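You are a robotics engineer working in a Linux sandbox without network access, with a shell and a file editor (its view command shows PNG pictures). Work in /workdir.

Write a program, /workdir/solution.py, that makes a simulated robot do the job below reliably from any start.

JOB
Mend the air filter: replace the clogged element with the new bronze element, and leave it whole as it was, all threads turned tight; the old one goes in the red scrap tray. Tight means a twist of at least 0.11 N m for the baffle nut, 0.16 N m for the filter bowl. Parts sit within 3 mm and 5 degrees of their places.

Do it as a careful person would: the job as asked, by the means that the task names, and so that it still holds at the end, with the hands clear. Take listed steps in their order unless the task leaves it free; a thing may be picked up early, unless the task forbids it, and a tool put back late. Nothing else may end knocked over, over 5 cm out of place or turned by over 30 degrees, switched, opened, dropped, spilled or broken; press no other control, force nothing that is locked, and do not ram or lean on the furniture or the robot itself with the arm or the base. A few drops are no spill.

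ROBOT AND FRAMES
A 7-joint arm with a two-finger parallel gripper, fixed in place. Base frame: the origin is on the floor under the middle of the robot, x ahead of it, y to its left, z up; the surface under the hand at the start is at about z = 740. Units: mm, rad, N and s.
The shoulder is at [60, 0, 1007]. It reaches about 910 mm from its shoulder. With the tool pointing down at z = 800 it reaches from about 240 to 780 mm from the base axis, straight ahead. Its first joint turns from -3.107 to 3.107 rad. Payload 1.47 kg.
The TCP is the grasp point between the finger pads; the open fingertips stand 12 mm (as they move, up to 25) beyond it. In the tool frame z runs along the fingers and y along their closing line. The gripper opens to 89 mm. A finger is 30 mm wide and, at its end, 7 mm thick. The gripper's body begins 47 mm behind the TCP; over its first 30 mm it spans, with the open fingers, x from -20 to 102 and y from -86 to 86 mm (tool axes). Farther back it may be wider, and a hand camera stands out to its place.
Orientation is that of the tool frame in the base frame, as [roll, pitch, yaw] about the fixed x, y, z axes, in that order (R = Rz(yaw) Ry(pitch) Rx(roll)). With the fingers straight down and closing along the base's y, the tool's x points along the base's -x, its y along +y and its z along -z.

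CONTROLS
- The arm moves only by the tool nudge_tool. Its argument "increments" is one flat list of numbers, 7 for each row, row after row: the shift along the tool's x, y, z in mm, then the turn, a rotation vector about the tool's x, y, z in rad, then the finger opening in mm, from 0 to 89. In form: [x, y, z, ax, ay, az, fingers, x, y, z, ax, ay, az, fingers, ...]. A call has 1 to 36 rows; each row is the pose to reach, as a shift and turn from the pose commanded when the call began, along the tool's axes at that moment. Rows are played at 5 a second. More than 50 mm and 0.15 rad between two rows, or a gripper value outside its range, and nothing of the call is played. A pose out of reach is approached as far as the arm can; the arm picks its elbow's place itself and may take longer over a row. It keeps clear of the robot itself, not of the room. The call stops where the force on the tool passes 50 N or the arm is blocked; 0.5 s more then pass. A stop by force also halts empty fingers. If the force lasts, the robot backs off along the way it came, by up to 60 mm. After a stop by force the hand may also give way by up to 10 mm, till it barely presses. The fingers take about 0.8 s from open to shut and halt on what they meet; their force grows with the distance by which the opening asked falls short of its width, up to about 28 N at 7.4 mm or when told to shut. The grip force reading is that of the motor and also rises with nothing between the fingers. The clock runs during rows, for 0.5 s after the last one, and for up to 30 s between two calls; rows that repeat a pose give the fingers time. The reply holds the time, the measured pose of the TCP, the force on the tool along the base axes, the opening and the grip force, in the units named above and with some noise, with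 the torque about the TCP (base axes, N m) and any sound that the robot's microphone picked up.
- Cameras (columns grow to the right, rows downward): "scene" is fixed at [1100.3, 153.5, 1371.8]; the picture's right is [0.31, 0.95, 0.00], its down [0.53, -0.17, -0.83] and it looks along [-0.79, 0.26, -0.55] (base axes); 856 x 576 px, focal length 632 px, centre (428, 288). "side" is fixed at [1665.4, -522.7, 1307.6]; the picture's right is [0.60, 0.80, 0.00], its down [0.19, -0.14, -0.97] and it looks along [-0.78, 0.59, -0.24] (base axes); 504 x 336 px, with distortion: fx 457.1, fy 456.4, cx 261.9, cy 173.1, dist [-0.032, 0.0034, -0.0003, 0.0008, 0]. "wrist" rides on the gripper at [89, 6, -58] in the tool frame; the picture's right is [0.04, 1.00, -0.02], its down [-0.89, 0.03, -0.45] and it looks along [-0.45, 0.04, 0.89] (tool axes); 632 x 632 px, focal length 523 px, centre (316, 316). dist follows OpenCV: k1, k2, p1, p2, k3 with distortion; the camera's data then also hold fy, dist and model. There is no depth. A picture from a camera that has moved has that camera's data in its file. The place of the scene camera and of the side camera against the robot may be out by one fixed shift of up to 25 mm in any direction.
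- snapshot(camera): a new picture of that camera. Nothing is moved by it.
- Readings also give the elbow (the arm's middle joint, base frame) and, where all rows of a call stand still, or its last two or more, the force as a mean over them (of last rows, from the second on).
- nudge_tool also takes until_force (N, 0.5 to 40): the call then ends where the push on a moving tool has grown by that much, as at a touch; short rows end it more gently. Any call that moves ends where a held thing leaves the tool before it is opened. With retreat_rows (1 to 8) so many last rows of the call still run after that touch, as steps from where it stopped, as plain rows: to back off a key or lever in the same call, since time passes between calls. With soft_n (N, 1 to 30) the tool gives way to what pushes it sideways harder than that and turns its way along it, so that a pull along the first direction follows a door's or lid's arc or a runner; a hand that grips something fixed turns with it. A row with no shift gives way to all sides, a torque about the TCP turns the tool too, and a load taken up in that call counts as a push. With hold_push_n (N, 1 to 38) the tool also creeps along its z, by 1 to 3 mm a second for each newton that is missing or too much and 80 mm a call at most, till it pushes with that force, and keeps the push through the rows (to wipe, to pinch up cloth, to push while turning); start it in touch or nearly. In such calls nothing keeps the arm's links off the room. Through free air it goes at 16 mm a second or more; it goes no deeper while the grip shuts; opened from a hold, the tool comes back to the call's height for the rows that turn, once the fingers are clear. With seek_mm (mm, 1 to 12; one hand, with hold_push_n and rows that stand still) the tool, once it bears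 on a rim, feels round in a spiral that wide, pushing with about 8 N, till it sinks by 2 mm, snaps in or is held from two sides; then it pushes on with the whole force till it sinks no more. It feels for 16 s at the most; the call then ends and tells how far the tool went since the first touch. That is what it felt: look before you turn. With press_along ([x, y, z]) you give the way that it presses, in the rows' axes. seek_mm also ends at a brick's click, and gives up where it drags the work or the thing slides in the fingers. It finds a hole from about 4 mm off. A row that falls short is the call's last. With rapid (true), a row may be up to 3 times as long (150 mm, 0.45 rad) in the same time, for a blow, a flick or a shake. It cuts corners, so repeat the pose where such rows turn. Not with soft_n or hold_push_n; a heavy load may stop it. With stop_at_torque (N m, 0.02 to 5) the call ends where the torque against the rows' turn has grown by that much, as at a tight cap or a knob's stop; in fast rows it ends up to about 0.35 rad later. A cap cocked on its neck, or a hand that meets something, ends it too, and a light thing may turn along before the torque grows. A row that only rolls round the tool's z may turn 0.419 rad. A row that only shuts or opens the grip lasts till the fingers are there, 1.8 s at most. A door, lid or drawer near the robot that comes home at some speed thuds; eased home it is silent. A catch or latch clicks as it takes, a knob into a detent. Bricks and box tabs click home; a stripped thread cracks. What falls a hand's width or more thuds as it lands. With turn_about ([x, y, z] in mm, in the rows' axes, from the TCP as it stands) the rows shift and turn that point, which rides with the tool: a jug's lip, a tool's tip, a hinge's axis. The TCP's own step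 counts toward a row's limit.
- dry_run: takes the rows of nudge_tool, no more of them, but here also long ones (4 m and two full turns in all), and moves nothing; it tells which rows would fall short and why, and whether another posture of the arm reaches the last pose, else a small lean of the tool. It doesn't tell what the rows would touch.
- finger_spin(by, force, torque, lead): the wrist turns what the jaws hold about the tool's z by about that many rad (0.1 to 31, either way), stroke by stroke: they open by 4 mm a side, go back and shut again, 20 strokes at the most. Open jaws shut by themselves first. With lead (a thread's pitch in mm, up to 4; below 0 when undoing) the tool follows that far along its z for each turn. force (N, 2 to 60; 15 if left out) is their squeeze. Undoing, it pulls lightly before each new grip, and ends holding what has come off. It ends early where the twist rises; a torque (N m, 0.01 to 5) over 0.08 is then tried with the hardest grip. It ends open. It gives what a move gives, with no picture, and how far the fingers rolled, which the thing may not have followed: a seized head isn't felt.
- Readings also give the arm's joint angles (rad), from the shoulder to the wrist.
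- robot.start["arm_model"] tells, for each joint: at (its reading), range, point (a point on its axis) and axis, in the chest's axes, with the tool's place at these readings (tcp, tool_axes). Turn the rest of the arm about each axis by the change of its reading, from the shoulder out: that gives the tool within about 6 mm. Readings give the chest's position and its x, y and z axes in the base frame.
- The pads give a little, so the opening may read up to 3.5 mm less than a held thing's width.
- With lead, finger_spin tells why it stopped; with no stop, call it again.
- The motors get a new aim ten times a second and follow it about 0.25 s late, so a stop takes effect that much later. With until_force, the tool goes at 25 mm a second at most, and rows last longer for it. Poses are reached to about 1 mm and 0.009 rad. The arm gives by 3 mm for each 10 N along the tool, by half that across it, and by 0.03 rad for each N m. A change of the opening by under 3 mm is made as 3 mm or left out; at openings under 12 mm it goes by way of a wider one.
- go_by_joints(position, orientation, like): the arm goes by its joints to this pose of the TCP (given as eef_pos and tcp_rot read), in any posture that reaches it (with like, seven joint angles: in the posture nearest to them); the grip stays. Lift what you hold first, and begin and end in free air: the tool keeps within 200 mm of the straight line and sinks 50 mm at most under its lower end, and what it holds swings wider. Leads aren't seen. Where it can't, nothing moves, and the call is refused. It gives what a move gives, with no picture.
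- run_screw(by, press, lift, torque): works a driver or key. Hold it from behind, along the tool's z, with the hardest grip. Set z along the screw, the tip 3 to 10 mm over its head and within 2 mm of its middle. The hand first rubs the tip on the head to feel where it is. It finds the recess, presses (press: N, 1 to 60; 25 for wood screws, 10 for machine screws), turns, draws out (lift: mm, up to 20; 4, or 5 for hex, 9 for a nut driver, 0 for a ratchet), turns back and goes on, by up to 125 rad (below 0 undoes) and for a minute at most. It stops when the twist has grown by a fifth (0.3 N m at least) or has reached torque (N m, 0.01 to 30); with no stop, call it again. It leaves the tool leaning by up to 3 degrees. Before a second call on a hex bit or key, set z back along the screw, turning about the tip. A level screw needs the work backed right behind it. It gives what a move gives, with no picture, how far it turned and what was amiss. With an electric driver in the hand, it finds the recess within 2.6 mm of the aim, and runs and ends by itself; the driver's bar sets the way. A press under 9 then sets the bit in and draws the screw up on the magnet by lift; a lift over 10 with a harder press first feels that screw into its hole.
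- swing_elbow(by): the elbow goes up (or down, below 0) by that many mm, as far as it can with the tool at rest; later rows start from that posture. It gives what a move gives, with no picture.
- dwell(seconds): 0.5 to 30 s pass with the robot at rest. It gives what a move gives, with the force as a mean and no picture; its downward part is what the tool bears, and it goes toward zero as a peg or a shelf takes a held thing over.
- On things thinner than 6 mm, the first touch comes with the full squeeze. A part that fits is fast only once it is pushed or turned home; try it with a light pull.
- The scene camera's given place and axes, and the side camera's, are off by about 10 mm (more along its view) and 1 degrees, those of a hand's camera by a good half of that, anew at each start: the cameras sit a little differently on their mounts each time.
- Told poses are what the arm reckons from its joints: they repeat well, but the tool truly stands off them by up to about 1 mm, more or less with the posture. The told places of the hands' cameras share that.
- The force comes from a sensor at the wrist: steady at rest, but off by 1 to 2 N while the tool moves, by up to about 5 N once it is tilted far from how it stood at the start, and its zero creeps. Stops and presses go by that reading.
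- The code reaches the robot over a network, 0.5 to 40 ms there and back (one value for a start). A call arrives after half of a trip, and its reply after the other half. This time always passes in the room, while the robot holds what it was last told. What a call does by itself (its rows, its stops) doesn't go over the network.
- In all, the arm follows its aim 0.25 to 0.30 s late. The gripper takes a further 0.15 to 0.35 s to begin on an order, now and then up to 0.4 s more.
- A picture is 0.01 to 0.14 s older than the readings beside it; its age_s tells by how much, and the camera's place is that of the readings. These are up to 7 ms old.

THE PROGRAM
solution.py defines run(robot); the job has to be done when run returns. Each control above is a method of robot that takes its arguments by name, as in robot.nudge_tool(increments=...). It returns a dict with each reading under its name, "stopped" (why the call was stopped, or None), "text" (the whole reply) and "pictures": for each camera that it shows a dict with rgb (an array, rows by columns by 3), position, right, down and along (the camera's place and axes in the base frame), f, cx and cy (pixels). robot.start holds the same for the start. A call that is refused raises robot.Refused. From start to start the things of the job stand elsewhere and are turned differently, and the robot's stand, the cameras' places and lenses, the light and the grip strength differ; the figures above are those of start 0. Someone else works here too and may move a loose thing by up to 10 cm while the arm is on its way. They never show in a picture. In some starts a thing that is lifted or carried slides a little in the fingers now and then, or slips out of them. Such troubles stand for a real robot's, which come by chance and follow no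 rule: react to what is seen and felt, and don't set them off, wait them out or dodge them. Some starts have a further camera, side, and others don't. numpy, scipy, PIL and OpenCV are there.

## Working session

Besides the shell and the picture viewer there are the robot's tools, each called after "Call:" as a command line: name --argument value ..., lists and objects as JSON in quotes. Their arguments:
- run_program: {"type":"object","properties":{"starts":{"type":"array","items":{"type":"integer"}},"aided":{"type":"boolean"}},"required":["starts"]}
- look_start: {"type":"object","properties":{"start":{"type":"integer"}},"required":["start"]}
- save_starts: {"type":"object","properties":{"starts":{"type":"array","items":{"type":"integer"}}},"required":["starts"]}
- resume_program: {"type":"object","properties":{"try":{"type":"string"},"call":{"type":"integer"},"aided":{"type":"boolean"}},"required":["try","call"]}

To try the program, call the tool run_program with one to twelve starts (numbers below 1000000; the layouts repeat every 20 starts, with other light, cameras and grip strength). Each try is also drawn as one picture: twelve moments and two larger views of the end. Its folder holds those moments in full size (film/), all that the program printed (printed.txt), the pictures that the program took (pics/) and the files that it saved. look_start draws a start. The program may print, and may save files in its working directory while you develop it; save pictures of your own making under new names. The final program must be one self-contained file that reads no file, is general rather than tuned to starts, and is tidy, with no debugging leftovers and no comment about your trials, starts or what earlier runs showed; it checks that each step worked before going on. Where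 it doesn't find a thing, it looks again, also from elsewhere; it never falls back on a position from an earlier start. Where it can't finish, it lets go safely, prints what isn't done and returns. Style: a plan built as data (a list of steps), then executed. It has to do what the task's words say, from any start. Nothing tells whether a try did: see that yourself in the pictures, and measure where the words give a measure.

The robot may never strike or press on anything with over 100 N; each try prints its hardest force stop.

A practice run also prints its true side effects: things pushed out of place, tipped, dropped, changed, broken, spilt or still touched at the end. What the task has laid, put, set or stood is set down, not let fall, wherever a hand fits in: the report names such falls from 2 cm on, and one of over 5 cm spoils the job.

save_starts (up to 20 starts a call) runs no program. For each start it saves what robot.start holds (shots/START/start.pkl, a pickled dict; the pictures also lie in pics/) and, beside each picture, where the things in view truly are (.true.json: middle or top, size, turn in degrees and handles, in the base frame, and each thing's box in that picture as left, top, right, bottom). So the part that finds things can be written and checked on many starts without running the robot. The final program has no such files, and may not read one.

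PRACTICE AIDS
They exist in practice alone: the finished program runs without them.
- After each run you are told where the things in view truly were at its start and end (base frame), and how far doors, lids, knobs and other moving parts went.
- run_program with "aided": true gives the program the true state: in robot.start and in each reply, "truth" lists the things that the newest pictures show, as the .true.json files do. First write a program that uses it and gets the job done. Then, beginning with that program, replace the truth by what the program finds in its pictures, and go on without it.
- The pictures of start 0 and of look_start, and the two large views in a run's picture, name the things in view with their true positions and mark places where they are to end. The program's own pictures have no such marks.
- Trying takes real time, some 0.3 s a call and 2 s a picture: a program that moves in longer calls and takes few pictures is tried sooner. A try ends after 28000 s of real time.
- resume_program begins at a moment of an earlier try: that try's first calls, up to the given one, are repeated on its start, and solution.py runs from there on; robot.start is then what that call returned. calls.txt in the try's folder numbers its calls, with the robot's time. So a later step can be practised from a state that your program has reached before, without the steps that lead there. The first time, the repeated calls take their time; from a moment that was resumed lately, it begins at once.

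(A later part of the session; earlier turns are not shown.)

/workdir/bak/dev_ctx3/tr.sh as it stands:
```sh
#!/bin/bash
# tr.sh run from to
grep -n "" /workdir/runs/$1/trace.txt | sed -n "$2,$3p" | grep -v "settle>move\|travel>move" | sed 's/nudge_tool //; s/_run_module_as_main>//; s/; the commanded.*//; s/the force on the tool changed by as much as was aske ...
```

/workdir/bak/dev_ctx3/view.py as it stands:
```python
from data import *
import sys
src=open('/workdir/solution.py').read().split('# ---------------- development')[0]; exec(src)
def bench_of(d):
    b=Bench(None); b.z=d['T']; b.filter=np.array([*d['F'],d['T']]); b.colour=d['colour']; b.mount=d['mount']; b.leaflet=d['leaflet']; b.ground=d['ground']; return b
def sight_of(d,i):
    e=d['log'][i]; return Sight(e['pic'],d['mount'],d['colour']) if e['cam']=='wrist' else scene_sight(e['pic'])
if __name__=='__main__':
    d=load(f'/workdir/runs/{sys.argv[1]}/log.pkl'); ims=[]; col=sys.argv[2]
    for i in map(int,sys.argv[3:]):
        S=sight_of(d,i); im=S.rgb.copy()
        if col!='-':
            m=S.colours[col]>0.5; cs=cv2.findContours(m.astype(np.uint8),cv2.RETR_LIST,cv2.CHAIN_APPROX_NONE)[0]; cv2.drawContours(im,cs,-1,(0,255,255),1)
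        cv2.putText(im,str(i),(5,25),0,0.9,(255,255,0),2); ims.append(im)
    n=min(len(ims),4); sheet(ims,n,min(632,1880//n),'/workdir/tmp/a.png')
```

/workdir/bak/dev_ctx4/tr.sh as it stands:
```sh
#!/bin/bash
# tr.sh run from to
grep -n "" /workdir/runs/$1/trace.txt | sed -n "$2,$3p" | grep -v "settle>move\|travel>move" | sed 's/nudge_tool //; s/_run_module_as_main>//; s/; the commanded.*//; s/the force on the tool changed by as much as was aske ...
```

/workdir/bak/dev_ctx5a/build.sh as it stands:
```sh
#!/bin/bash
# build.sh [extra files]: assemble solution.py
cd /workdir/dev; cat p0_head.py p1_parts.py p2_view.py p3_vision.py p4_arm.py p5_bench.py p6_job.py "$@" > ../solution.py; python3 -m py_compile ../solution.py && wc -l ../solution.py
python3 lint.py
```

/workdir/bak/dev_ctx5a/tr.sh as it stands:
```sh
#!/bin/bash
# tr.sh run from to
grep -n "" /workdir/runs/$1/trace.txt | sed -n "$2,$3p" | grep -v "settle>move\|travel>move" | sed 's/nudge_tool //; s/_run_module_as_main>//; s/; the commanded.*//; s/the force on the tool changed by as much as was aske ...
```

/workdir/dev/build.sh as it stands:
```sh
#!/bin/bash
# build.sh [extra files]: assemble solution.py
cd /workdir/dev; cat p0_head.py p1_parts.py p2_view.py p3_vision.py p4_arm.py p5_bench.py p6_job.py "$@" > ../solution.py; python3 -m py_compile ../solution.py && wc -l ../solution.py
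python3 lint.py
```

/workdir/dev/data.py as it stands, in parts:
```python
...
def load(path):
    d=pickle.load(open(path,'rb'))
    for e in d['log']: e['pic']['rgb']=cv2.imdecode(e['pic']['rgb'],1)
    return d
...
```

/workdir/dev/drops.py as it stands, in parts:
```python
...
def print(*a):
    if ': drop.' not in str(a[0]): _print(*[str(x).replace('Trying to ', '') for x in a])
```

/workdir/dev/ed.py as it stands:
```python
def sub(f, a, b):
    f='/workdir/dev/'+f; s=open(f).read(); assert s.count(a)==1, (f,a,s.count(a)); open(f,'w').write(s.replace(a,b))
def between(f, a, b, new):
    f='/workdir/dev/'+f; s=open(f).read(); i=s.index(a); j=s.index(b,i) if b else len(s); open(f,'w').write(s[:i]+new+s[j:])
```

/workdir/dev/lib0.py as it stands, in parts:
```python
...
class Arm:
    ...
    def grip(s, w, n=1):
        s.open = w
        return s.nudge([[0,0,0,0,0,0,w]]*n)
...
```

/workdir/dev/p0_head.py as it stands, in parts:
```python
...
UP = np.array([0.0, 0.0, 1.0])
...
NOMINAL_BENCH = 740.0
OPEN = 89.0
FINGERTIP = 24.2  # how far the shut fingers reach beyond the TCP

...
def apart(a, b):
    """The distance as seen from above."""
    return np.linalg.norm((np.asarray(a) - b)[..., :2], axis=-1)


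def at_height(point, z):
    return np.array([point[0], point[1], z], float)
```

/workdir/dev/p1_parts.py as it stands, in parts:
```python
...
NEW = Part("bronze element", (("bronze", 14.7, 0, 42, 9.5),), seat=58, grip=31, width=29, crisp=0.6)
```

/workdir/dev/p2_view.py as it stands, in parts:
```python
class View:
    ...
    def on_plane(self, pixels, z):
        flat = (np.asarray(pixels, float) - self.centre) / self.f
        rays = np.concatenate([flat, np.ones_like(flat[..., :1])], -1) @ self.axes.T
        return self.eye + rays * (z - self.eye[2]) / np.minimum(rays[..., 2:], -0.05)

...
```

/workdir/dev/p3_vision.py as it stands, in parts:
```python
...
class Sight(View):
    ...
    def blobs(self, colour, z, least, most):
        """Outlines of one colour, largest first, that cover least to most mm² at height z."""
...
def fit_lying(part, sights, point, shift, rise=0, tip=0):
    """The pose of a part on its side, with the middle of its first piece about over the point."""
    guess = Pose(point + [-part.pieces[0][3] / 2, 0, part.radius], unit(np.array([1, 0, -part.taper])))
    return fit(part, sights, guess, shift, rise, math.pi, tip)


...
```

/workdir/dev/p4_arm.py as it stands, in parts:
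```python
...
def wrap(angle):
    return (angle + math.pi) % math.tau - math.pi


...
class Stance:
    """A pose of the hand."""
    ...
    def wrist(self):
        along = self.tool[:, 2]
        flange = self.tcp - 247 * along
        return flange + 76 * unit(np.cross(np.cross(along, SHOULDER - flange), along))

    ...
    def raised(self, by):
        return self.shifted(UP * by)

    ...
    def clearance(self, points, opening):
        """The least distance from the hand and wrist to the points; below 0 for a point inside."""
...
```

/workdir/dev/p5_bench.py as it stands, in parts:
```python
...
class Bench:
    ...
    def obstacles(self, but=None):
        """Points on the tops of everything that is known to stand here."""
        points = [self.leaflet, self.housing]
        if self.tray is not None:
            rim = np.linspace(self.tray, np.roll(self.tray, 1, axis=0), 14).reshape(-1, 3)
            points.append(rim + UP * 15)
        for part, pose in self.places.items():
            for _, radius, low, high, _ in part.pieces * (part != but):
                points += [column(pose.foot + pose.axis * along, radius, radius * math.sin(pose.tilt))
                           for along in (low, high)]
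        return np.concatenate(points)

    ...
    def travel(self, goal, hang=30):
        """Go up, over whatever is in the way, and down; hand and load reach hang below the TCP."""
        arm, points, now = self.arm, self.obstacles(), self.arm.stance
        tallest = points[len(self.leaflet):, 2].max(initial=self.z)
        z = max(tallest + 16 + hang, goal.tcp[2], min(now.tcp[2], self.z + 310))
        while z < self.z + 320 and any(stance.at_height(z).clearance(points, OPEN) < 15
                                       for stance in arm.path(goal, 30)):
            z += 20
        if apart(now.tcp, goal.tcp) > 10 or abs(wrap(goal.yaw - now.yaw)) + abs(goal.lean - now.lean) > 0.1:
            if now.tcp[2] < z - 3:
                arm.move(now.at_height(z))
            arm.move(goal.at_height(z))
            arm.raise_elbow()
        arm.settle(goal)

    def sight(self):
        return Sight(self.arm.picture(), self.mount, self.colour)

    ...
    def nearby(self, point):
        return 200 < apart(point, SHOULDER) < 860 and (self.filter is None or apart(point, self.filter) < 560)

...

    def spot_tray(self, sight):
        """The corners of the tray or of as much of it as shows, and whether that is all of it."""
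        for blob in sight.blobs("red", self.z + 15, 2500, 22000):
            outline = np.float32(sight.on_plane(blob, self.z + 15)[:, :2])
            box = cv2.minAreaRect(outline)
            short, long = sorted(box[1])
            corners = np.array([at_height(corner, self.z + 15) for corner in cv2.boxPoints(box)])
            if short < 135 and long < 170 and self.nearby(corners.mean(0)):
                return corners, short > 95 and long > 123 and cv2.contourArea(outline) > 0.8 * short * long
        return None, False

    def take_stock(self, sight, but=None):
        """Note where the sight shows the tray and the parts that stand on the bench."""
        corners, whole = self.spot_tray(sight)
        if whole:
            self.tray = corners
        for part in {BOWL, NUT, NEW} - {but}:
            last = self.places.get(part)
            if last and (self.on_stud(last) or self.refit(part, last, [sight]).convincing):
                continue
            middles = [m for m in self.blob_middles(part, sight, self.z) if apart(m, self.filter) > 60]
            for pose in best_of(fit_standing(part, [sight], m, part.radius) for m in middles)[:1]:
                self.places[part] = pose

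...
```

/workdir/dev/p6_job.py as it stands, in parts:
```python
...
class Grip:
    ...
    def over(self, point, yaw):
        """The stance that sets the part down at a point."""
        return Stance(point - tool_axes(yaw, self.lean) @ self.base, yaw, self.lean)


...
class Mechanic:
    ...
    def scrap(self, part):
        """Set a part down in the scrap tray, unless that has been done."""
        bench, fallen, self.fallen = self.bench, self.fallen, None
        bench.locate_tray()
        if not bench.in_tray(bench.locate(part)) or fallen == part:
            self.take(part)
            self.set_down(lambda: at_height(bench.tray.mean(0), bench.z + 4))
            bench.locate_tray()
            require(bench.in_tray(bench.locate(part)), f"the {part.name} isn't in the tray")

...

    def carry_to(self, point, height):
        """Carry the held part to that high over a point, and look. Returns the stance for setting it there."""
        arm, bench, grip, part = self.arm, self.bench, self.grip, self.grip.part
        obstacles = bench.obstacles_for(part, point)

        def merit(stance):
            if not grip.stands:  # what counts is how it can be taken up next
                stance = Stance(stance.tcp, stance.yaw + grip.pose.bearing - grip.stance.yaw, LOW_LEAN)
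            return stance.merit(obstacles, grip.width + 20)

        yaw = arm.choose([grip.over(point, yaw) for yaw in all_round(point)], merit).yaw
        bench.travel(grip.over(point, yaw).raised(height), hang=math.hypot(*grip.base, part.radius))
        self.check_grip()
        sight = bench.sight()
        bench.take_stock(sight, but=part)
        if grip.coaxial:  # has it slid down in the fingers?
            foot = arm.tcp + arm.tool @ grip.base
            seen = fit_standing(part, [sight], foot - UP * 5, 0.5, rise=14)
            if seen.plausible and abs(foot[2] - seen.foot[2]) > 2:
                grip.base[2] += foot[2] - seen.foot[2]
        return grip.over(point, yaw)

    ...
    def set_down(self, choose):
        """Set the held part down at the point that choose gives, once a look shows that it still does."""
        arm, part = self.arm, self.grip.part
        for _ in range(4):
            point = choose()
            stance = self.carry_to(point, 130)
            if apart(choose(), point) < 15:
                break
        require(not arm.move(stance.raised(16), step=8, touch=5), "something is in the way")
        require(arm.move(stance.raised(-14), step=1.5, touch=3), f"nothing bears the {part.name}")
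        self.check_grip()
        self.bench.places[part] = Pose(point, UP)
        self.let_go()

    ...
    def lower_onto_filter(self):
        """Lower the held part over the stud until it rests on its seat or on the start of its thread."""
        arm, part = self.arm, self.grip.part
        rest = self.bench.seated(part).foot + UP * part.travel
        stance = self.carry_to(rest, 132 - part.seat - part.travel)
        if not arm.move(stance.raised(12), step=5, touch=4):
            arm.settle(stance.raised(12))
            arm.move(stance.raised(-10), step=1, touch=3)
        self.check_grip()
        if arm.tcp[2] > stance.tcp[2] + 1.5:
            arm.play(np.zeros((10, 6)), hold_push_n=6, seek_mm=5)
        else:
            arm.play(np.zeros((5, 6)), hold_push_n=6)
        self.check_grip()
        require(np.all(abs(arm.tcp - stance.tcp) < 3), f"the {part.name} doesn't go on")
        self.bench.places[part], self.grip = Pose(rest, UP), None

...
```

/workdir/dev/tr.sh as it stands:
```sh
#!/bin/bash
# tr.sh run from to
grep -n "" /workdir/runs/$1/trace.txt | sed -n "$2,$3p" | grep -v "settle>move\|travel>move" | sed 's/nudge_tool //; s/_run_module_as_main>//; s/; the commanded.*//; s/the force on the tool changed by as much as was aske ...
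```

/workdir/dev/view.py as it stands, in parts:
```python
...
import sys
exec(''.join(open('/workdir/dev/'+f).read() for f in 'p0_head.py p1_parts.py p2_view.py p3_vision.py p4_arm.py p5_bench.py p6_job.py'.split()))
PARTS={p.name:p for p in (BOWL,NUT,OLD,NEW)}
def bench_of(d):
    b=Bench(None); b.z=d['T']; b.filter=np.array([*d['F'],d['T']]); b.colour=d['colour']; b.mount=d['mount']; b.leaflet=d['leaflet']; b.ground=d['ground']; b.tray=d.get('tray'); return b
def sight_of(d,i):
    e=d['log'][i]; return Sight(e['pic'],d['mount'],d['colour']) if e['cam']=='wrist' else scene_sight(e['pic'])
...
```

```bash
cd /workdir/dev && grep -h "swing_elbow.*untwist" ../runs/027_start14{0,3,7,9}/trace.txt | sed -E 's/.*(\{.*\}).* j (\[[^]]*\]).*/\1 \2/' | paste - - && python3 - <<'E'
from ed import *
sub('p6_job.py',"if seen.plausible and abs(foot[2] - seen.foot[2]) > 2:","if seen.plausible and foot[2] - seen.foot[2] > 2.5:")
sub('p6_job.py',"self.carry_to(rest, 132 - part.seat - part.travel)","self.carry_to(rest)")
sub('p6_job.py',"self.carry_to(point, 130)","self.carry_to(point)")
sub('p6_job.py','''    def carry_to(self, point, height):
        """Carry the held part to that high over a point, and look. Returns the stance for setting it there."""''','''    def carry_to(self, point):
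        """Carry the held part over a point, and look. Returns the stance for setting it there."""''')
sub('p6_job.py',"bench.travel(grip.over(point, yaw).raised(height), hang=","bench.travel(grip.over(at_height(point, bench.z + 138), yaw), hang=")
sub('p5_bench.py',"tallest + 16 + hang","tallest + 22 + hang")
between('p5_bench.py',"    def spot_tray(","    def take_stock",'''    def spot_tray(self, sight):
        """The corners of the tray or of as much of it as shows, and whether that is all of it."""
        for blob in sight.blobs("red", self.z + 15, 2500, 22000):
            low, high = (np.float32(sight.on_plane(blob, self.z + z)[:, :2]) for z in (0, TRAY_RIM))
            area, outline = cv2.intersectConvexConvex(low, high)
            box = cv2.minAreaRect(outline if area > 0 else high)
            short, long = sorted(box[1])
            corners = np.array([at_height(corner, self.z + TRAY_RIM) for corner in cv2.boxPoints(box)])
            if short < 125 and long < 155 and self.nearby(corners.mean(0)):
                return corners, short > 92 and long > 121 and area > 0.85 * short * long
        return None, False

''')
sub('p5_bench.py','''            rim = np.linspace(self.tray, np.roll(self.tray, 1, axis=0), 14).reshape(-1, 3)
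            points.append(rim + UP * 15)
''','''            points += list(np.linspace(self.tray, np.roll(self.tray, 1, axis=0), 20))
''')
sub('p0_head.py',"OPEN = 89.0\n","TRAY_FLOOR, TRAY_RIM = 4.0, 30.0\nOPEN = 89.0\n")
sub('p6_job.py',"bench.z + 4)","bench.z + TRAY_FLOOR)")
E
cat > t_tray.py <<'E'
from view import *
import glob
for run in sorted(glob.glob('/workdir/runs/027_*')):
    d=load(run+'/log.pkl'); b=bench_of(d); out=[]
    for i,e in enumerate(d['log']):
        if e['cam']!='wrist' or not e['tag'].endswith(('locate_tray','survey','carry_to','locate')): continue
        c,w=b.spot_tray(sight_of(d,i))
        if c is None: continue
        t=e['known']['red scrap tray']; t=t.get('top',t.get('centre'))
        s=sorted([apart(c[0],c[1]),apart(c[1],c[2])])
        if w or e['tag'].endswith('tray'): out.append('%s%.0fx%.0f/%.0f'%('' if w else '!',s[0],s[1],apart(c.mean(0),t)))
    print(run[-3:],*out)
E
python3 t_tray.py
```

```text
{'by': -40} [-0.7 -0.5  1.3  0.4  1.4 -0.4]	{'by': 200} [-1.8 -0.5  2.5  0.3  1.5 -0.2]
{'by': -40} [-0.6  0.5  1.8 -0.5  1.4  0.4]	{'by': 200} [ 0.6  0.5  0.4 -0.2  1.5  0.1]
{'by': -40} [-0.6  0.6  1.8 -0.5  1.5  0.4]	{'by': 200} [ 0.6  0.5  0.4 -0.2  1.5  0.1]
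{'by': -40} [-0.6  0.6  1.8 -0.6  1.5  0.4]	{'by': 200} [ 0.6  0.5  0.5 -0.2  1.5  0.1]
{'by': -40} [-0.6  0.6  1.9 -0.6  1.5  0.5]	{'by': 200} [ 0.5  0.5  0.7 -0.3  1.5  0.2]
125 102x127/3 100x128/1 100x129/1 100x128/1 101x129/0 100x128/1 101x129/0
128 100x128/0 100x130/1 100x128/1 100x129/1 100x128/1 101x129/0
140 99x127/1 99x122/5 99x127/0 100x130/1 100x130/1 100x130/1 100x130/1 100x130/1 100x130/1
141 97x130/3 97x131/3 99x128/2 99x130/1 100x131/1 99x130/1 100x130/1 100x129/2 99x128/2 99x128/2 99x130/1 99x130/0
142 98x126/2 95x128/2 94x128/3 96x126/2 100x127/2 99x127/1 100x126/1 99x127/2 100x127/1 100x127/1
143 96x130/2 100x129/1 100x131/1 100x130/1 100x130/1 100x129/1 100x130/1
144 99x127/2 99x130/1 99x130/1 100x129/0 99x130/1 100x129/1 99x130/1 100x129/1
146 98x128/2 97x128/3 101x129/1 100x131/1 100x129/1 101x129/1 100x129/1 100x130/1
147 98x127/3 100x129/1 100x129/1 101x128/1 100x129/1 101x129/1 101x128/1
149 98x130/3 97x130/3 100x129/2 99x130/1 99x131/1 99x130/2 99x131/1 100x130/3 99x130/2 99x130/1
```

```bash
cd /workdir && dev/build.sh debug.py drops.py
```

```text
1324 ../solution.py
```

Call:
run_program --starts '[150,151,152,153,154,155]' --aided true

```text
start 150: the program ran to its end; ended at 1208 s after 521 calls; force stops 0; side effects: none; picture: runs/028_start150/film.png
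truly, at the start (base frame, mm): bronze element middle [667.0, 9.0, 763.0], turned -137.0 degrees; baffle nut middle [476.0, 257.0, 849.0], turned -36.0 degrees; filter bowl middle [476.0, 257.0, 845.0], turned -102.0 degrees; clogged element middle [476.0, 257.0, 821.0], turned -36.0 degrees; red scrap tray top [641.0, 149.0, 746.0], turned 25.0 degrees
truly, at the end (base frame, mm): bronze element middle [477.0, 257.0, 821.0], turned 120.0 degrees; baffle nut middle [476.0, 257.0, 849.0], turned 63.0 degrees; filter bowl middle [476.0, 257.0, 844.0], turned 169.0 degrees; clogged element middle [641.0, 150.0, 767.0], turned -21.0 degrees; red scrap tray top [641.0, 150.0, 746.0], turned 25.0 degrees; scrap tray middle [641.0, 150.0, 757.0], turned 25.0 degrees; filter leaflet middle [780.0, 381.0, 875.0], turned -27.0 degrees
   in hand filter bowl [-8.4 -7.  60.1] tilt 29 t 166.5
   in hand filter bowl [-8.4 -7.  60.1] tilt 29 t 166.5
DROP filter  [-24  15 208] -> [-18   5 135] 29 t 166
   in hand baffle nut [  9.4   8.1 139.2] tilt 0 t 473.2
   in hand baffle nut [  9.4   8.1 139.2] tilt 0 t 473.2
DROP baffle  [ -90 -131  165] -> [ -80 -139    7] 0 t 473
   in hand clogged element [-0.7 -9.1 79.9] tilt 0 t 512.4
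   in hand clogged element [-0.7 -9.1 79.9] tilt 0 t 512.4
DROP clogged [  0   1 169] -> [ 2  0 79] 0 t 512
   in hand bronze element [ 56.2 -19.2 146.9] tilt 90 t 583.7
   in hand bronze element [ 56.2 -19.2 146.9] tilt 90 t 583.7
DROP bronze  [ 139 -180  169] -> [ 207 -182   15] 90 t 583
   in hand bronze element [ 0.9 -0.7 -0.4] tilt 179 t 677.1
   in hand bronze element [ 0.9  1.  -0. ] tilt 180 t 714.0
DROP baffle  [ -82 -138  106] -> [ -80 -139    7] 0 t 764
MOVED baffle nut [395. 118. 749.] [476. 257. 849.] tilt 0 t 985.0 tcp [474.9 257.3 935.6]
   in hand filter bowl [-25.2 -37.3 170.7] tilt 93 t 1015.1
   in hand filter bowl [-25.2 -37.3 170.7] tilt 93 t 1015.1
DROP filter  [-137   85  208] -> [-195   98   28] 93 t 1015
The filter is mended.
filter err [-0.9  0.3] z err 0.0 time 1208.4 pics 84

start 151: the program ran to its end; ended at 1206 s after 606 calls; force stops 0; side effects: none; picture: runs/028_start151/film.png
truly, at the start (base frame, mm): bronze element middle [654.0, 233.0, 762.0], turned 105.0 degrees; baffle nut middle [296.0, 420.0, 850.0], turned 158.0 degrees; filter bowl middle [296.0, 420.0, 844.0], turned -119.0 degrees; clogged element middle [296.0, 420.0, 820.0], turned -6.0 degrees; red scrap tray top [551.0, 482.0, 745.0], turned 170.0 degrees
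truly, at the end (base frame, mm): 
   in hand filter bowl [ 3.7  7.4 60.5] tilt 30 t 164.1
   in hand filter bowl [ 3.7  7.4 60.5] tilt 30 t 164.1
DROP filter  [ 24 -14 208] -> [ 15 -12 134] 30 t 164
   in hand filter bowl [ 5.3  0.  -2.6] tilt 1 t 222.7
unscrew the baffle nut and lay it aside: the arm stopped: stopped in row 5: the held thing left the tool; the commanded pose is now the measured one.
   in hand clogged element [ 38.  118.5 131.2] tilt 90 t 456.8
   in hand clogged element [ 38.  118.5 131.2] tilt 90 t 456.8
DROP clogged [114  28 169] -> [210 -21  14] 90 t 456
   in hand clogged element [ 0.5 -0.2 -0.3] tilt 180 t 560.1
   in hand clogged element [-0.   0.5 -0.1] tilt 180 t 600.2
DROP bronze  [ 255 -134  169] -> [ 359 -187   21] 0 t 660
seat the bronze element: the arm stopped: stopped in row 5: the held thing left the tool; the commanded pose is now the measured one.
seat the bronze element: the arm stopped: stopped in row 5: the held thing left the tool; the commanded pose is now the measured one.
DROP baffle  [-182   -9  104] -> [-151   -6   18] 90 t 892
screw the baffle nut on tight: the arm stopped: stopped in row 5: the held thing left the tool; the commanded pose is now the measured one.
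screw the baffle nut on tight: the arm stopped: stopped in row 8: the held thing left the tool; the commanded pose is now the measured one.
DROP filter  [  0   0 207] -> [149 -77  53] 0 t 1204
free the hand: row 1 steps farther than a row can; nothing moved.
screw the filter bowl on tight: row 1 steps farther than a row can; nothing moved.
screw the filter bowl on tight: row 1 steps farther than a row can; nothing moved.
screw the filter bowl on tight: row 1 steps farther than a row can; nothing moved.
screw the filter bowl on tight: row 1 steps farther than a row can; nothing moved.
screw the filter bowl on tight: row 1 steps farther than a row can; nothing moved.
Not done: screw the filter bowl on tight; see that the clogged element is still in the tray; take the hand clear
filter err [-0.7  0.5] z err -0.4 time 1205.7 pics 97

start 152: the program ran to its end; ended at 544 s after 322 calls; force stops 0; side effects: af bowl on the floor; picture: runs/028_start152/film.png
truly, at the start (base frame, mm): bronze element middle [541.0, 429.0, 752.0], turned 148.0 degrees; baffle nut middle [301.0, 619.0, 838.0], turned -53.0 degrees; filter bowl middle [301.0, 619.0, 832.0], turned -53.0 degrees; clogged element middle [301.0, 619.0, 810.0], turned -53.0 degrees; red scrap tray top [314.0, 450.0, 735.0], turned 26.0 degrees; scrap tray middle [314.0, 450.0, 746.0], turned 26.0 degrees
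truly, at the end (base frame, mm): bronze element middle [541.0, 429.0, 752.0], turned 148.0 degrees; baffle nut middle [301.0, 619.0, 838.0], turned -53.0 degrees; filter bowl middle [-779.0, 324.0, 18.0], turned -140.0 degrees; clogged element middle [301.0, 619.0, 810.0], turned -53.0 degrees; red scrap tray top [316.0, 449.0, 735.0], turned 27.0 degrees; scrap tray middle [316.0, 449.0, 746.0], turned 27.0 degrees
   in hand filter bowl [-315.7 -973.   764.5] tilt 93 t 175.2
   in hand filter bowl [-315.7 -973.   764.5] tilt 93 t 175.2
DROP filter  [-111  -90  105] -> [-1080  -296  -713] 93 t 175
unscrew the filter bowl and stand it aside: the filter bowl is nowhere to be seen.
unscrew the filter bowl and stand it aside: the filter bowl is nowhere to be seen.
unscrew the filter bowl and stand it aside: the filter bowl is nowhere to be seen.
unscrew the filter bowl and stand it aside: the filter bowl is nowhere to be seen.
unscrew the filter bowl and stand it aside: the filter bowl is nowhere to be seen.
Not done: unscrew the filter bowl and stand it aside; unscrew the baffle nut and lay it aside; put the clogged element in the scrap tray; seat the bronze element; screw the baffle nut on tight; screw the filter bowl on tight; see that the clogged element is still in the tray; take the hand clear
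filter err [-0.3  0.9] z err 0.2 time 543.8 pics 78

start 153: the program ran to its end; ended at 565 s after 205 calls; force stops 0; side effects: none; picture: runs/028_start153/film.png
truly, at the start (base frame, mm): bronze element middle [258.0, 408.0, 752.0], turned -63.0 degrees; baffle nut middle [24.0, 504.0, 838.0], turned 6.0 degrees; filter bowl middle [24.0, 504.0, 833.0], turned 161.0 degrees; clogged element middle [24.0, 504.0, 810.0], turned 6.0 degrees; red scrap tray top [183.0, 547.0, 735.0], turned 127.0 degrees; scrap tray middle [183.0, 547.0, 746.0], turned 127.0 degrees
truly, at the end (base frame, mm): bronze element middle [258.0, 408.0, 752.0], turned -63.0 degrees; baffle nut middle [31.0, 414.0, 738.0], turned -174.0 degrees; filter bowl middle [153.0, 410.0, 784.0], turned 143.0 degrees; clogged element middle [194.0, 538.0, 756.0], turned -55.0 degrees; red scrap tray top [181.0, 545.0, 735.0], turned 127.0 degrees; scrap tray middle [181.0, 545.0, 746.0], turned 127.0 degrees; filter leaflet middle [38.0, 816.0, 864.0], turned -4.0 degrees
   in hand filter bowl [ 0.8 10.7 89.5] tilt 0 t 159.8
   in hand filter bowl [ 0.8 10.7 89.5] tilt 0 t 159.8
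DROP filter  [ -1  -1 208] -> [  1   0 105] 0 t 159
   in hand baffle nut [ -7.2  65.8 104.3] tilt 180 t 496.7
   in hand baffle nut [ -7.2  65.8 104.3] tilt 180 t 496.7
DROP baffle  [  34 -143  133] -> [  8 -90   6] 180 t 496
   in hand clogged element [ 7.4 23.8 52.9] tilt 0 t 563.5
   in hand clogged element [ 7.4 23.8 52.9] tilt 0 t 563.5
DROP clogged [159  41  90] -> [171  34  24] 0 t 563
free the hand: row 1 steps farther than a row can; nothing moved.
free the hand: row 1 steps farther than a row can; nothing moved.
free the hand: row 1 steps farther than a row can; nothing moved.
unload the hand: row 1 steps farther than a row can; nothing moved.
Not done: put the clogged element in the scrap tray; seat the bronze element; screw the baffle nut on tight; screw the filter bowl on tight; see that the clogged element is still in the tray; take the hand clear
filter err [-0.9 -0.2] z err 0.8 time 564.9 pics 29

start 154: the program ran to its end; ended at 1156 s after 405 calls; force stops 0; side effects: af old was dropped, not set down; picture: runs/028_start154/film.png
truly, at the start (base frame, mm): bronze element middle [259.0, 451.0, 758.0], turned -33.0 degrees; baffle nut middle [32.0, 465.0, 845.0], turned -57.0 degrees; filter bowl middle [32.0, 465.0, 838.0], turned 7.0 degrees; clogged element middle [32.0, 465.0, 816.0], turned 7.0 degrees; red scrap tray top [179.0, 526.0, 741.0], turned -160.0 degrees
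truly, at the end (base frame, mm): 
   in hand filter bowl [ 6.   4.9 67.1] tilt 0 t 163.9
   in hand filter bowl [ 6.   4.9 67.1] tilt 0 t 163.9
DROP filter  [  0   1 187] -> [  0   1 107] 0 t 163
unscrew the filter bowl and stand it aside: the arm stopped: stopped in row 7: the held thing left the tool; the commanded pose is now the measured one.
unscrew the filter bowl and stand it aside: the arm stopped: stopped in row 4: the held thing left the tool; the commanded pose is now the measured one.
DROP baffle  [ 12 117 165] -> [  1   0 147] 0 t 899
DROP clogged [ 74  31 168] -> [-1  1 79] 0 t 950
put the clogged element in the scrap tray: the clogged element is hemmed in.
DROP bronze  [142  -8 169] -> [227 -13  21] 0 t 1051
seat the bronze element: the bronze element is out of reach.
seat the bronze element: the bronze element is out of reach.
seat the bronze element: the fingers met something at the bronze element.
seat the bronze element: the bronze element is out of reach.
seat the bronze element: the bronze element is out of reach.
Not done: seat the bronze element; screw the baffle nut on tight; screw the filter bowl on tight; see that the clogged element is still in the tray; take the hand clear
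filter err [ 0.5 -0.6] z err 0.3 time 1155.1 pics 60

start 155: the program ran to its end; ended at 559 s after 225 calls; force stops 0; side effects: none; picture: runs/028_start155/film.png
truly, at the start (base frame, mm): bronze element middle [325.0, 548.0, 755.0], turned 4.0 degrees; baffle nut middle [146.0, 520.0, 841.0], turned 2.0 degrees; filter bowl middle [146.0, 520.0, 837.0], turned -172.0 degrees; clogged element middle [146.0, 520.0, 813.0], turned 2.0 degrees; red scrap tray top [349.0, 453.0, 738.0], turned -169.0 degrees
truly, at the end (base frame, mm): bronze element middle [320.0, 543.0, 755.0], turned -4.0 degrees; baffle nut middle [90.0, 346.0, 741.0], turned 111.0 degrees; filter bowl middle [-9.0, 542.0, 761.0], turned 159.0 degrees; clogged element middle [350.0, 451.0, 759.0], turned 13.0 degrees; red scrap tray top [349.0, 453.0, 738.0], turned -169.0 degrees; scrap tray middle [349.0, 453.0, 749.0], turned -169.0 degrees; filter leaflet middle [155.0, 747.0, 867.0], turned 17.0 degrees
   in hand filter bowl [101.7  60.2 174.4] tilt 93 t 184.1
   in hand filter bowl [101.7  60.2 174.4] tilt 93 t 184.1
DROP filter  [-48 -46 208] -> [-156   22   26] 93 t 184
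   in hand baffle nut [-62.9  19.6 122.6] tilt 0 t 446.9
   in hand baffle nut [-62.9  19.6 122.6] tilt 0 t 446.9
DROP baffle  [ -88 -102  142] -> [ -57 -174    6] 0 t 446
put the clogged element in the scrap tray: the arm stopped: stopped in row 3: the held thing left the tool; the commanded pose is now the measured one.
   in hand bronze element [ 20.2  17.5 136.6] tilt 0 t 557.6
   in hand bronze element [ 20.2  17.5 136.6] tilt 0 t 557.6
DROP bronze  [178  28 169] -> [173  23  20] 0 t 557
free the hand: row 1 steps farther than a row can; nothing moved.
free the hand: row 1 steps farther than a row can; nothing moved.
free the hand: row 1 steps farther than a row can; nothing moved.
unload the hand: row 1 steps farther than a row can; nothing moved.
Not done: seat the bronze element; screw the baffle nut on tight; screw the filter bowl on tight; see that the clogged element is still in the tray; take the hand clear
filter err [0.8 0.1] z err 0.7 time 559.0 pics 41
```

```bash
cd /workdir; for r in 027_start144 028_start151 028_start154 028_start155; do echo == $r; grep -n -B1 -A40 "left the tool" runs/$r/trace.txt | grep -B1 "left the tool" | grep -v "^--" | sed -E 's/nudge_tool //; s/ F \[.*ln/ ln/; s/: the held.*//' | cut -c1-130; done; echo; n=$(grep -n "DROP clogged" runs/028_start154/trace.txt | cut -d: -f1); dev/tr.sh 028_start154 $n $((n+150)) 170 | grep -v "take_stock" | grep "fit\|picture\|DROP" | cut -c1-150 | grep -v "score 0.[0-4]" | head -50
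```

```text
== 027_start144
172-407.3 take>pick>move {'until_force': 20} [145.7 515.1 109.5] w 29.2 24.7 ln-0.0  
173:408.4 carry_to>travel>move  [145.3 515.4 165.2] w 0.0 20.2 ln-0.0  stopped in row 3
368-766.3 take>pick>move {'until_force': 20} [295.3 429.9  86. ] w 52.4 24.4 ln0.0  
369:767.9 carry_to>travel>move  [295.8 430.6 197.5] w 9.2 2.4 ln0.0  stopped in row 4
== 028_start151
192-397.2 carry_to>travel>move  [162.9 414.8 164.4] w 35.3 27.4 ln-0.0  
193:398.6 carry_to>travel>move  [134.9 413.7 165.7] w 0.0 22.0 ln0.0  stopped in row 5
525-731.9 take>pick>move {'until_force': 20} [126.1 534.5  51.5] w 29.2 27.1 ln0.0  
526:733.3 carry_to>travel>move  [126.3 534.5 169.1] w 0.0 15.9 ln0.0  stopped in row 5
555-755.7 take>pick>move {'until_force': 20} [126.6 534.1  50.9] w 28.8 28.0 ln0.0  
556:757.1 carry_to>travel>move  [127.2 533.9 168.6] w 0.0 21.2 ln0.0  stopped in row 5
697-919.8 carry_to>travel>move  [123.1 419.2 165.3] w 34.9 27.9 ln0.0  
698:921.2 carry_to>travel>move  [249.1 419.7 164.9] w 0.0 22.4 ln-0.0  stopped in row 5
730-952.1 carry_to>travel>move  [195.7 431.6 165.4] w 34.9 28.3 ln0.0  
731:954.1 carry_to>travel>move  [168.6 426.3 165.1] w 0.0 21.6 ln0.0  stopped in row 8
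== 028_start154
146-522.3 carry_to>travel>move  [ 32.1 464.4 208.2] w 50.4 26.3 ln0.0  
147:524.0 carry_to>travel>move  [ 72.  446.1 207.4] w 7.2 1.9 ln0.0  stopped in row 7
175-603.5 set_aside>pick>move {'until_force': 20} [ 31.6 465.  144.7] w 50.4 26.8 ln-0.0  
176:605.0 carry_to>travel>move  [ 31.3 464.1 207.4] w 40.0 0.7 ln-0.0  stopped in row 4
== 028_start155
228-486.7 take>pick>move {'until_force': 20} [147.2 520.7 109.7] w 28.4 27.6 ln0.0  
229:487.8 carry_to>travel>move  [147.6 520.8 168.4] w 0.0 17.3 ln0.0  stopped in row 3

322:DROP clogged [ 74  31 168] -> [-1  1 79] 0 t 950
330:   picture 29 wrist scrap>locate_tray
334:   picture 30 wrist scrap>locate
341:   fit ['suspects', 'fit_lying'] clogged element 1 [ 32.4 453.5 752. ] tilt 90 score 0.61 1 err [-19.6 -10.1 -64. ] 0
345:   picture 31 wrist scrap>locate>examine
350:   picture 32 wrist scrap>locate>examine
351:   fit ['best_of', 'fit_standing'] clogged element 2 [ 31.3 450.1 745.2] tilt 0 score 0.52 0 err [  0.3 -14.9 -49.8] 0
352:   fit ['best_of', 'fit_lying'] clogged element 2 [ 16.3 444.9 756.2] tilt 90 score 0.60 1 err [  6.1 -17.4 -59.8] 0
353:   fit ['examine', 'fit_lying'] clogged element 2 [ 32.1 446.8 791.3] tilt 95 score 0.57 0 err [  0.8   2.7 -26.6] 0
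354:   fit ['suspects', 'fit_standing'] clogged element 1 [ 48.8 482.6 737.3] tilt 0 score 0.52 0 err [ 17.8  17.6 -57.7] 0
355:   fit ['suspects', 'fit_lying'] clogged element 1 [ 70.4 438.6 752. ] tilt 90 score 0.54 0 err [ 37.3  -5.5 -64. ] 0
359:   fit ['suspects', 'fit_lying'] clogged element 1 [ 13.9 424.7 752. ] tilt 90 score 0.63 1 err [-29. -23. -64.] 0
363:   picture 33 wrist scrap>locate>examine
367:   picture 34 wrist scrap>locate>examine
368:   fit ['best_of', 'fit_standing'] clogged element 2 [ 38.8 449.2 733.6] tilt 0 score 0.50 0 err [  7.8 -15.8 -61.4] 0
369:   fit ['best_of', 'fit_lying'] clogged element 2 [ 59.1 454.9 756.1] tilt 90 score 0.60 0 err [  7.4 -13.2 -59.9] 0
370:   fit ['examine', 'fit_lying'] clogged element 2 [ 45.7 462.4 798.3] tilt 167 score 0.55 0 err [ 12.8  -6.9 -38.2] 0
372:   fit ['suspects', 'fit_lying'] clogged element 1 [168.6 405.9 752. ] tilt 90 score 0.50 0 err [157.9 -64.3 -64. ] 0
377:   picture 35 wrist scrap>locate>examine
381:   picture 36 wrist scrap>locate>examine
383:   fit ['best_of', 'fit_lying'] clogged element 2 [ 45.2 462.9 830.3] tilt 90 score 0.54 0 err [ 9.5 18.4 14.3] 0
384:   fit ['examine', 'fit_lying'] clogged element 2 [ 46.1 469.1 784.9] tilt 24 score 0.68 1 err [  8.4   9.6 -12. ] 0
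389:   picture 37 wrist scrap>locate
395:   fit ['suspects', 'fit_standing'] clogged element 1 [240.6 517.9 737.3] tilt 0 score 1.15 2 err [209.6  52.9 -57.7] 0
400:   picture 38 wrist scrap>locate>examine
404:   picture 39 wrist scrap>locate>examine
405:   fit ['best_of', 'fit_standing'] clogged element 2 [239.3 519.1 740.8] tilt 0 score 1.06 2 err [208.3  54.1 -54.2] 0
406:   fit ['best_of', 'fit_lying'] clogged element 2 [229.2 544.4 767.9] tilt 90 score 0.68 1 err [206.2  60.  -48.1] 0
413:   picture 40 wrist scrap>locate_tray
417:   picture 41 wrist scrap>locate
421:   fit ['best_of', 'refit'] clogged element 1 [239.  518.7 740.8] tilt 0 score 0.99 2 err [208.   53.7 -54.2] 0
427:   picture 42 wrist mount>set_aside>locate
430:   fit ['best_of', 'refit'] bronze element 1 [260.  450.5 737.3] tilt 0 score 1.11 2 err [ 1.  -0.5  0.3] 0
436:   picture 43 wrist mount>take>pick
437:   fit ['pick', 'refit'] bronze element 1 [259.7 450.6 737.3] tilt 0 score 1.14 2 err [ 0.7 -0.4  0.3] 0
442:   picture 44 wrist mount>take>pick
443:   fit ['take', 'pick'] bronze element 1 [259.5 450.2 737.3] tilt 0 score 1.16 2 err [ 0.5 -0.8  0.3] 0
452:DROP bronze  [142  -8 169] -> [227 -13  21] 0 t 1051
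460:   picture 47 wrist mount>set_aside>locate
466:   fit ['suspects', 'fit_lying'] bronze element 1 [ 68.1 467.4 752. ] tilt 90 score 0.52 0 err [-200.1   -2.5   -6. ] 0
470:   picture 48 wrist mount>set_aside>locate
```

```bash
cd /workdir && dev/tr.sh 028_start154 466 700 200 | grep -v "take_stock" | grep -v "score 0.[0-5]" | sed -E 's/ F \[.* j/ j/' | cut -c1-160 | head -40; python3 dev/view.py 028_start154 - 41 48 49 51
```

```text
470:   picture 48 wrist mount>set_aside>locate
476:   fit ['suspects', 'fit_lying'] bronze element 1 [324.4 442.8 752. ] tilt 90 score 1.06 2 err [67.2 12.7 -6. ] 0
479:   picture 49 wrist set_aside>locate>examine
481:1070.7 swing_elbow examine>travel>raise_elbow {'by': 200} [325.1 464.  200. ] w 88.8 0.0 j [ 0.7  0.3  0.4 -0.1  1.1 -0.8] ln0.0  
483:   picture 50 wrist set_aside>locate>examine
485:   fit ['best_of', 'fit_lying'] bronze element 2 [328.  484.4 750.5] tilt 90 score 1.09 2 err [67.1 12.5 -7.5] 0
488:   picture 51 wrist mount>take>pick
489:   fit ['pick', 'refit'] bronze element 1 [327.1 485.  750.5] tilt 90 score 1.11 2 err [66.4 13.1 -7.5] 0
491:1082.0 take>pick>move {'uf': 6} [332.7 463.2  24.5] w 54.7 0.0 j [ 0.9  0.5  0.1 -0.1  0.6  1.2] ln0.0  
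493:1084.9 take>pick>set_fingers  [332.7 463.3  24.4] w 41.9 27.9 j [ 0.9  0.5  0.1 -0.1  0.7  1.2] ln-0.0  
494:1086.7 take>pick>move {'uf': 20} [332.1 464.   45.3] w 41.9 27.7 j [ 0.9  0.5  0.1 -0.1  0.7  1.2] ln0.0  
498:1098.1 swing_elbow carry_to>travel>raise_elbow {'by': 200} [ 95.2 630.  164.6] w 41.9 27.7 j [ 1.4  0.6  0.2 -0.1  1.1 -2.6] ln-0.0  
500:   picture 52 wrist park>set_down>carry_to
503:1105.1 park>set_down>move {'uf': 5} [ 95.1 630.5  41.8] w 41.9 27.9 j [ 1.4  0.8  0.2 -0.2  0.9 -2.6] ln0.0  
504:1108.2 park>set_down>move {'uf': 3} [ 95.3 631.6  27.2] w 41.9 28.0 j [ 1.4  0.8  0.2 -0.2  0.9 -2.6] ln0.0  stopped in row 13: TOUCH
505:1109.4 set_down>let_go>set_fingers  [ 95.3 631.6  27.3] w 61.6 0.1 j [ 1.4  0.8  0.2 -0.2  0.9 -2.6] ln0.0  
506:1111.2 set_down>let_go>move  [ 94.8 631.1  97.9] w 61.6 0.0 j [ 1.4  0.7  0.2 -0.2  1.  -2.6] ln0.0  
510:   picture 53 wrist mount>take>locate
516:   fit ['suspects', 'fit_lying'] bronze element 1 [ 80.6 648.4 752. ] tilt 90 score 1.08 2 err [-160.1  187.1   -6. ] 0
518:1122.6 swing_elbow examine>travel>raise_elbow {'by': 200} [100.1 638.  214.7] w 88.3 0.1 j [ 1.8  0.6 -0.4  0.2  1.3  0.8] ln-0.0  
520:   picture 54 wrist take>locate>examine
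523:   picture 55 wrist take>locate>examine
525:   fit ['best_of', 'fit_lying'] bronze element 2 [ 80.8 647.4 750.5] tilt 90 score 1.07 2 err [-159.8  186.3   -7.5] 0
526:STEP free the hand
527:1130.6 withdraw>let_go>move  [100.4 638.6 270.3] w 88.3 0.1 j [ 1.6  0.6 -0.1  0.1  1.5 -0.9] ln0.0  
528:STEP seat the bronze element
531:   picture 56 wrist mount>set_aside>locate
534:   fit ['best_of', 'refit'] bronze element 1 [ 80.9 647.5 750.5] tilt 90 score 1.09 2 err [-159.7  186.3   -7.5] 0
536:STEP free the hand
537:STEP seat the bronze element
541:   picture 57 wrist mount>set_aside>locate
544:   fit ['best_of', 'refit'] bronze element 1 [ 80.4 647.  750.5] tilt 90 score 1.10 2 err [-160.1  186.    -7.5] 0
549:1145.6 take>pick>move {'uf': 6} [ 90.1 642.9  58.2] w 42.4 0.1 j [ 1.7  1.2 -0.1 -0.4  1.6 -0.9] ln-0.6  stopped in row 7: TOUCH
550:STEP free the hand
551:1147.4 withdraw>let_go>move  [ 89.2 637.3 128.2] w 42.4 0.1 j [ 1.8  1.1 -0.1 -0.4  1.7 -1. ] ln-0.6  
552:STEP seat the bronze element
557:   picture 58 wrist mount>set_aside>locate
560:   fit ['best_of', 'refit'] bronze element 1 [ 80.6 647.2 750.5] tilt 90 score 1.08 2 err [-160.   186.1   -7.5] 0
562:STEP free the hand
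563:STEP seat the bronze element
```

View /workdir/tmp/a.png

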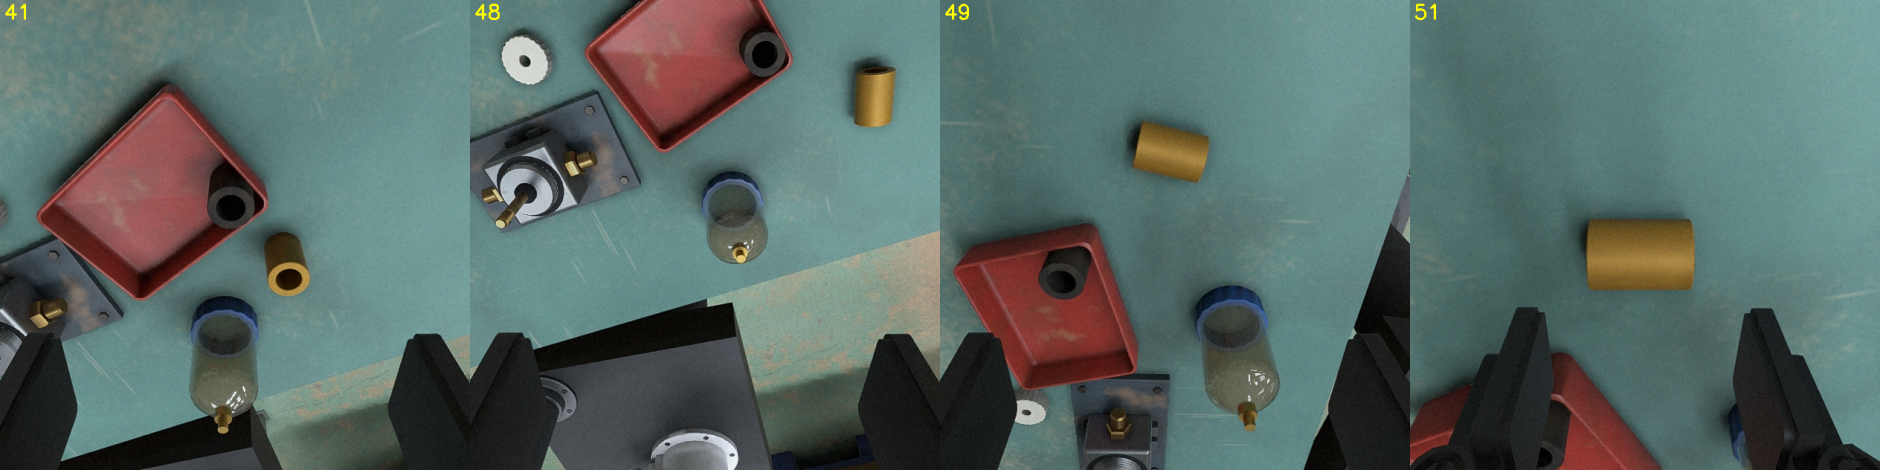

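```bash
cd /workdir/dev && sed -n 545,549p ../runs/028_start154/trace.txt | cut -c1-190; cat > t_x.py <<'E'
from view import *
import json
d=load('/workdir/runs/028_start154/log.pkl'); b=bench_of(d)
p=fit_lying(NEW,[sight_of(d,57)],np.array([98,638,b.z]),15); print(p.foot,p.bearing)
for yaw in (p.bearing,p.bearing+np.pi):
    s=Stance(np.array([90.1,642.9,b.z+58]),yaw,-0.6); print(round(wrap(yaw),2),s.overreach,s.wrist.round(),s.clearance(b.leaflet,42))
print(b.leaflet[[0,29,-30,-1]].round())
for e in d['log']:
    if 'filter leaflet' in e['known']: print(e['known']['filter leaflet']); break
E
python3 t_x.py; python3 view.py 028_start154 - 54 55 57 58
```

```text
   fit ['refit', 'fit_standing'] bronze element 1 [ 27.2 469.4 795.3] tilt 0 score 0.30 0 err [-231.8   18.4   58.3] 0
1140.9 nudge_tool pick>travel>move  [ 88.9 619.7 214.8] w 42.4 0.1 F [-1.5, 0.4, 0.5] Tz 0.0 j [ 1.8  1.  -0.2 -0.4  1.8 -1. ] ln-0.6  
1142.6 nudge_tool travel>settle>move  [ 90.6 639.6  98.9] w 42.4 0.0 F [-1.5, 0.8, 0.8] Tz -0.0 j [ 1.8  1.1 -0.1 -0.4  1.7 -0.9] ln-0.6  
1143.7 nudge_tool pick>settle>move  [ 90.  641.1  78.8] w 42.4 0.0 F [-1.3, 0.5, 0.4] Tz 0.0 j [ 1.8  1.2 -0.1 -0.4  1.7 -0.9] ln-0.6  
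1145.6 nudge_tool take>pick>move {'until_force': 6} [ 90.1 642.9  58.2] w 42.4 0.1 F [-1.4, 0.3, 0.5] Tz 0.0 j [ 1.7  1.2 -0.1 -0.4  1.6 -0.9] ln-0.6  stopped in row 7: the force on the tool
[ 80.23656402 647.75328922 752.        ] -0.49716676769227214
-0.5 0 [188. 505. 991.] 999.0
2.64 0.9792541892871895 [ -35.  637. 1021.] 999.0Traceback (most recent call last):
  File "/workdir/dev/t_x.py", line 7, in <module>
    print(b.leaflet[[0,29,-30,-1]].round())
          ~~~~~~~~~^^^^^^^^^^^^^^^
IndexError: index 0 is out of bounds for axis 0 with size 0
```

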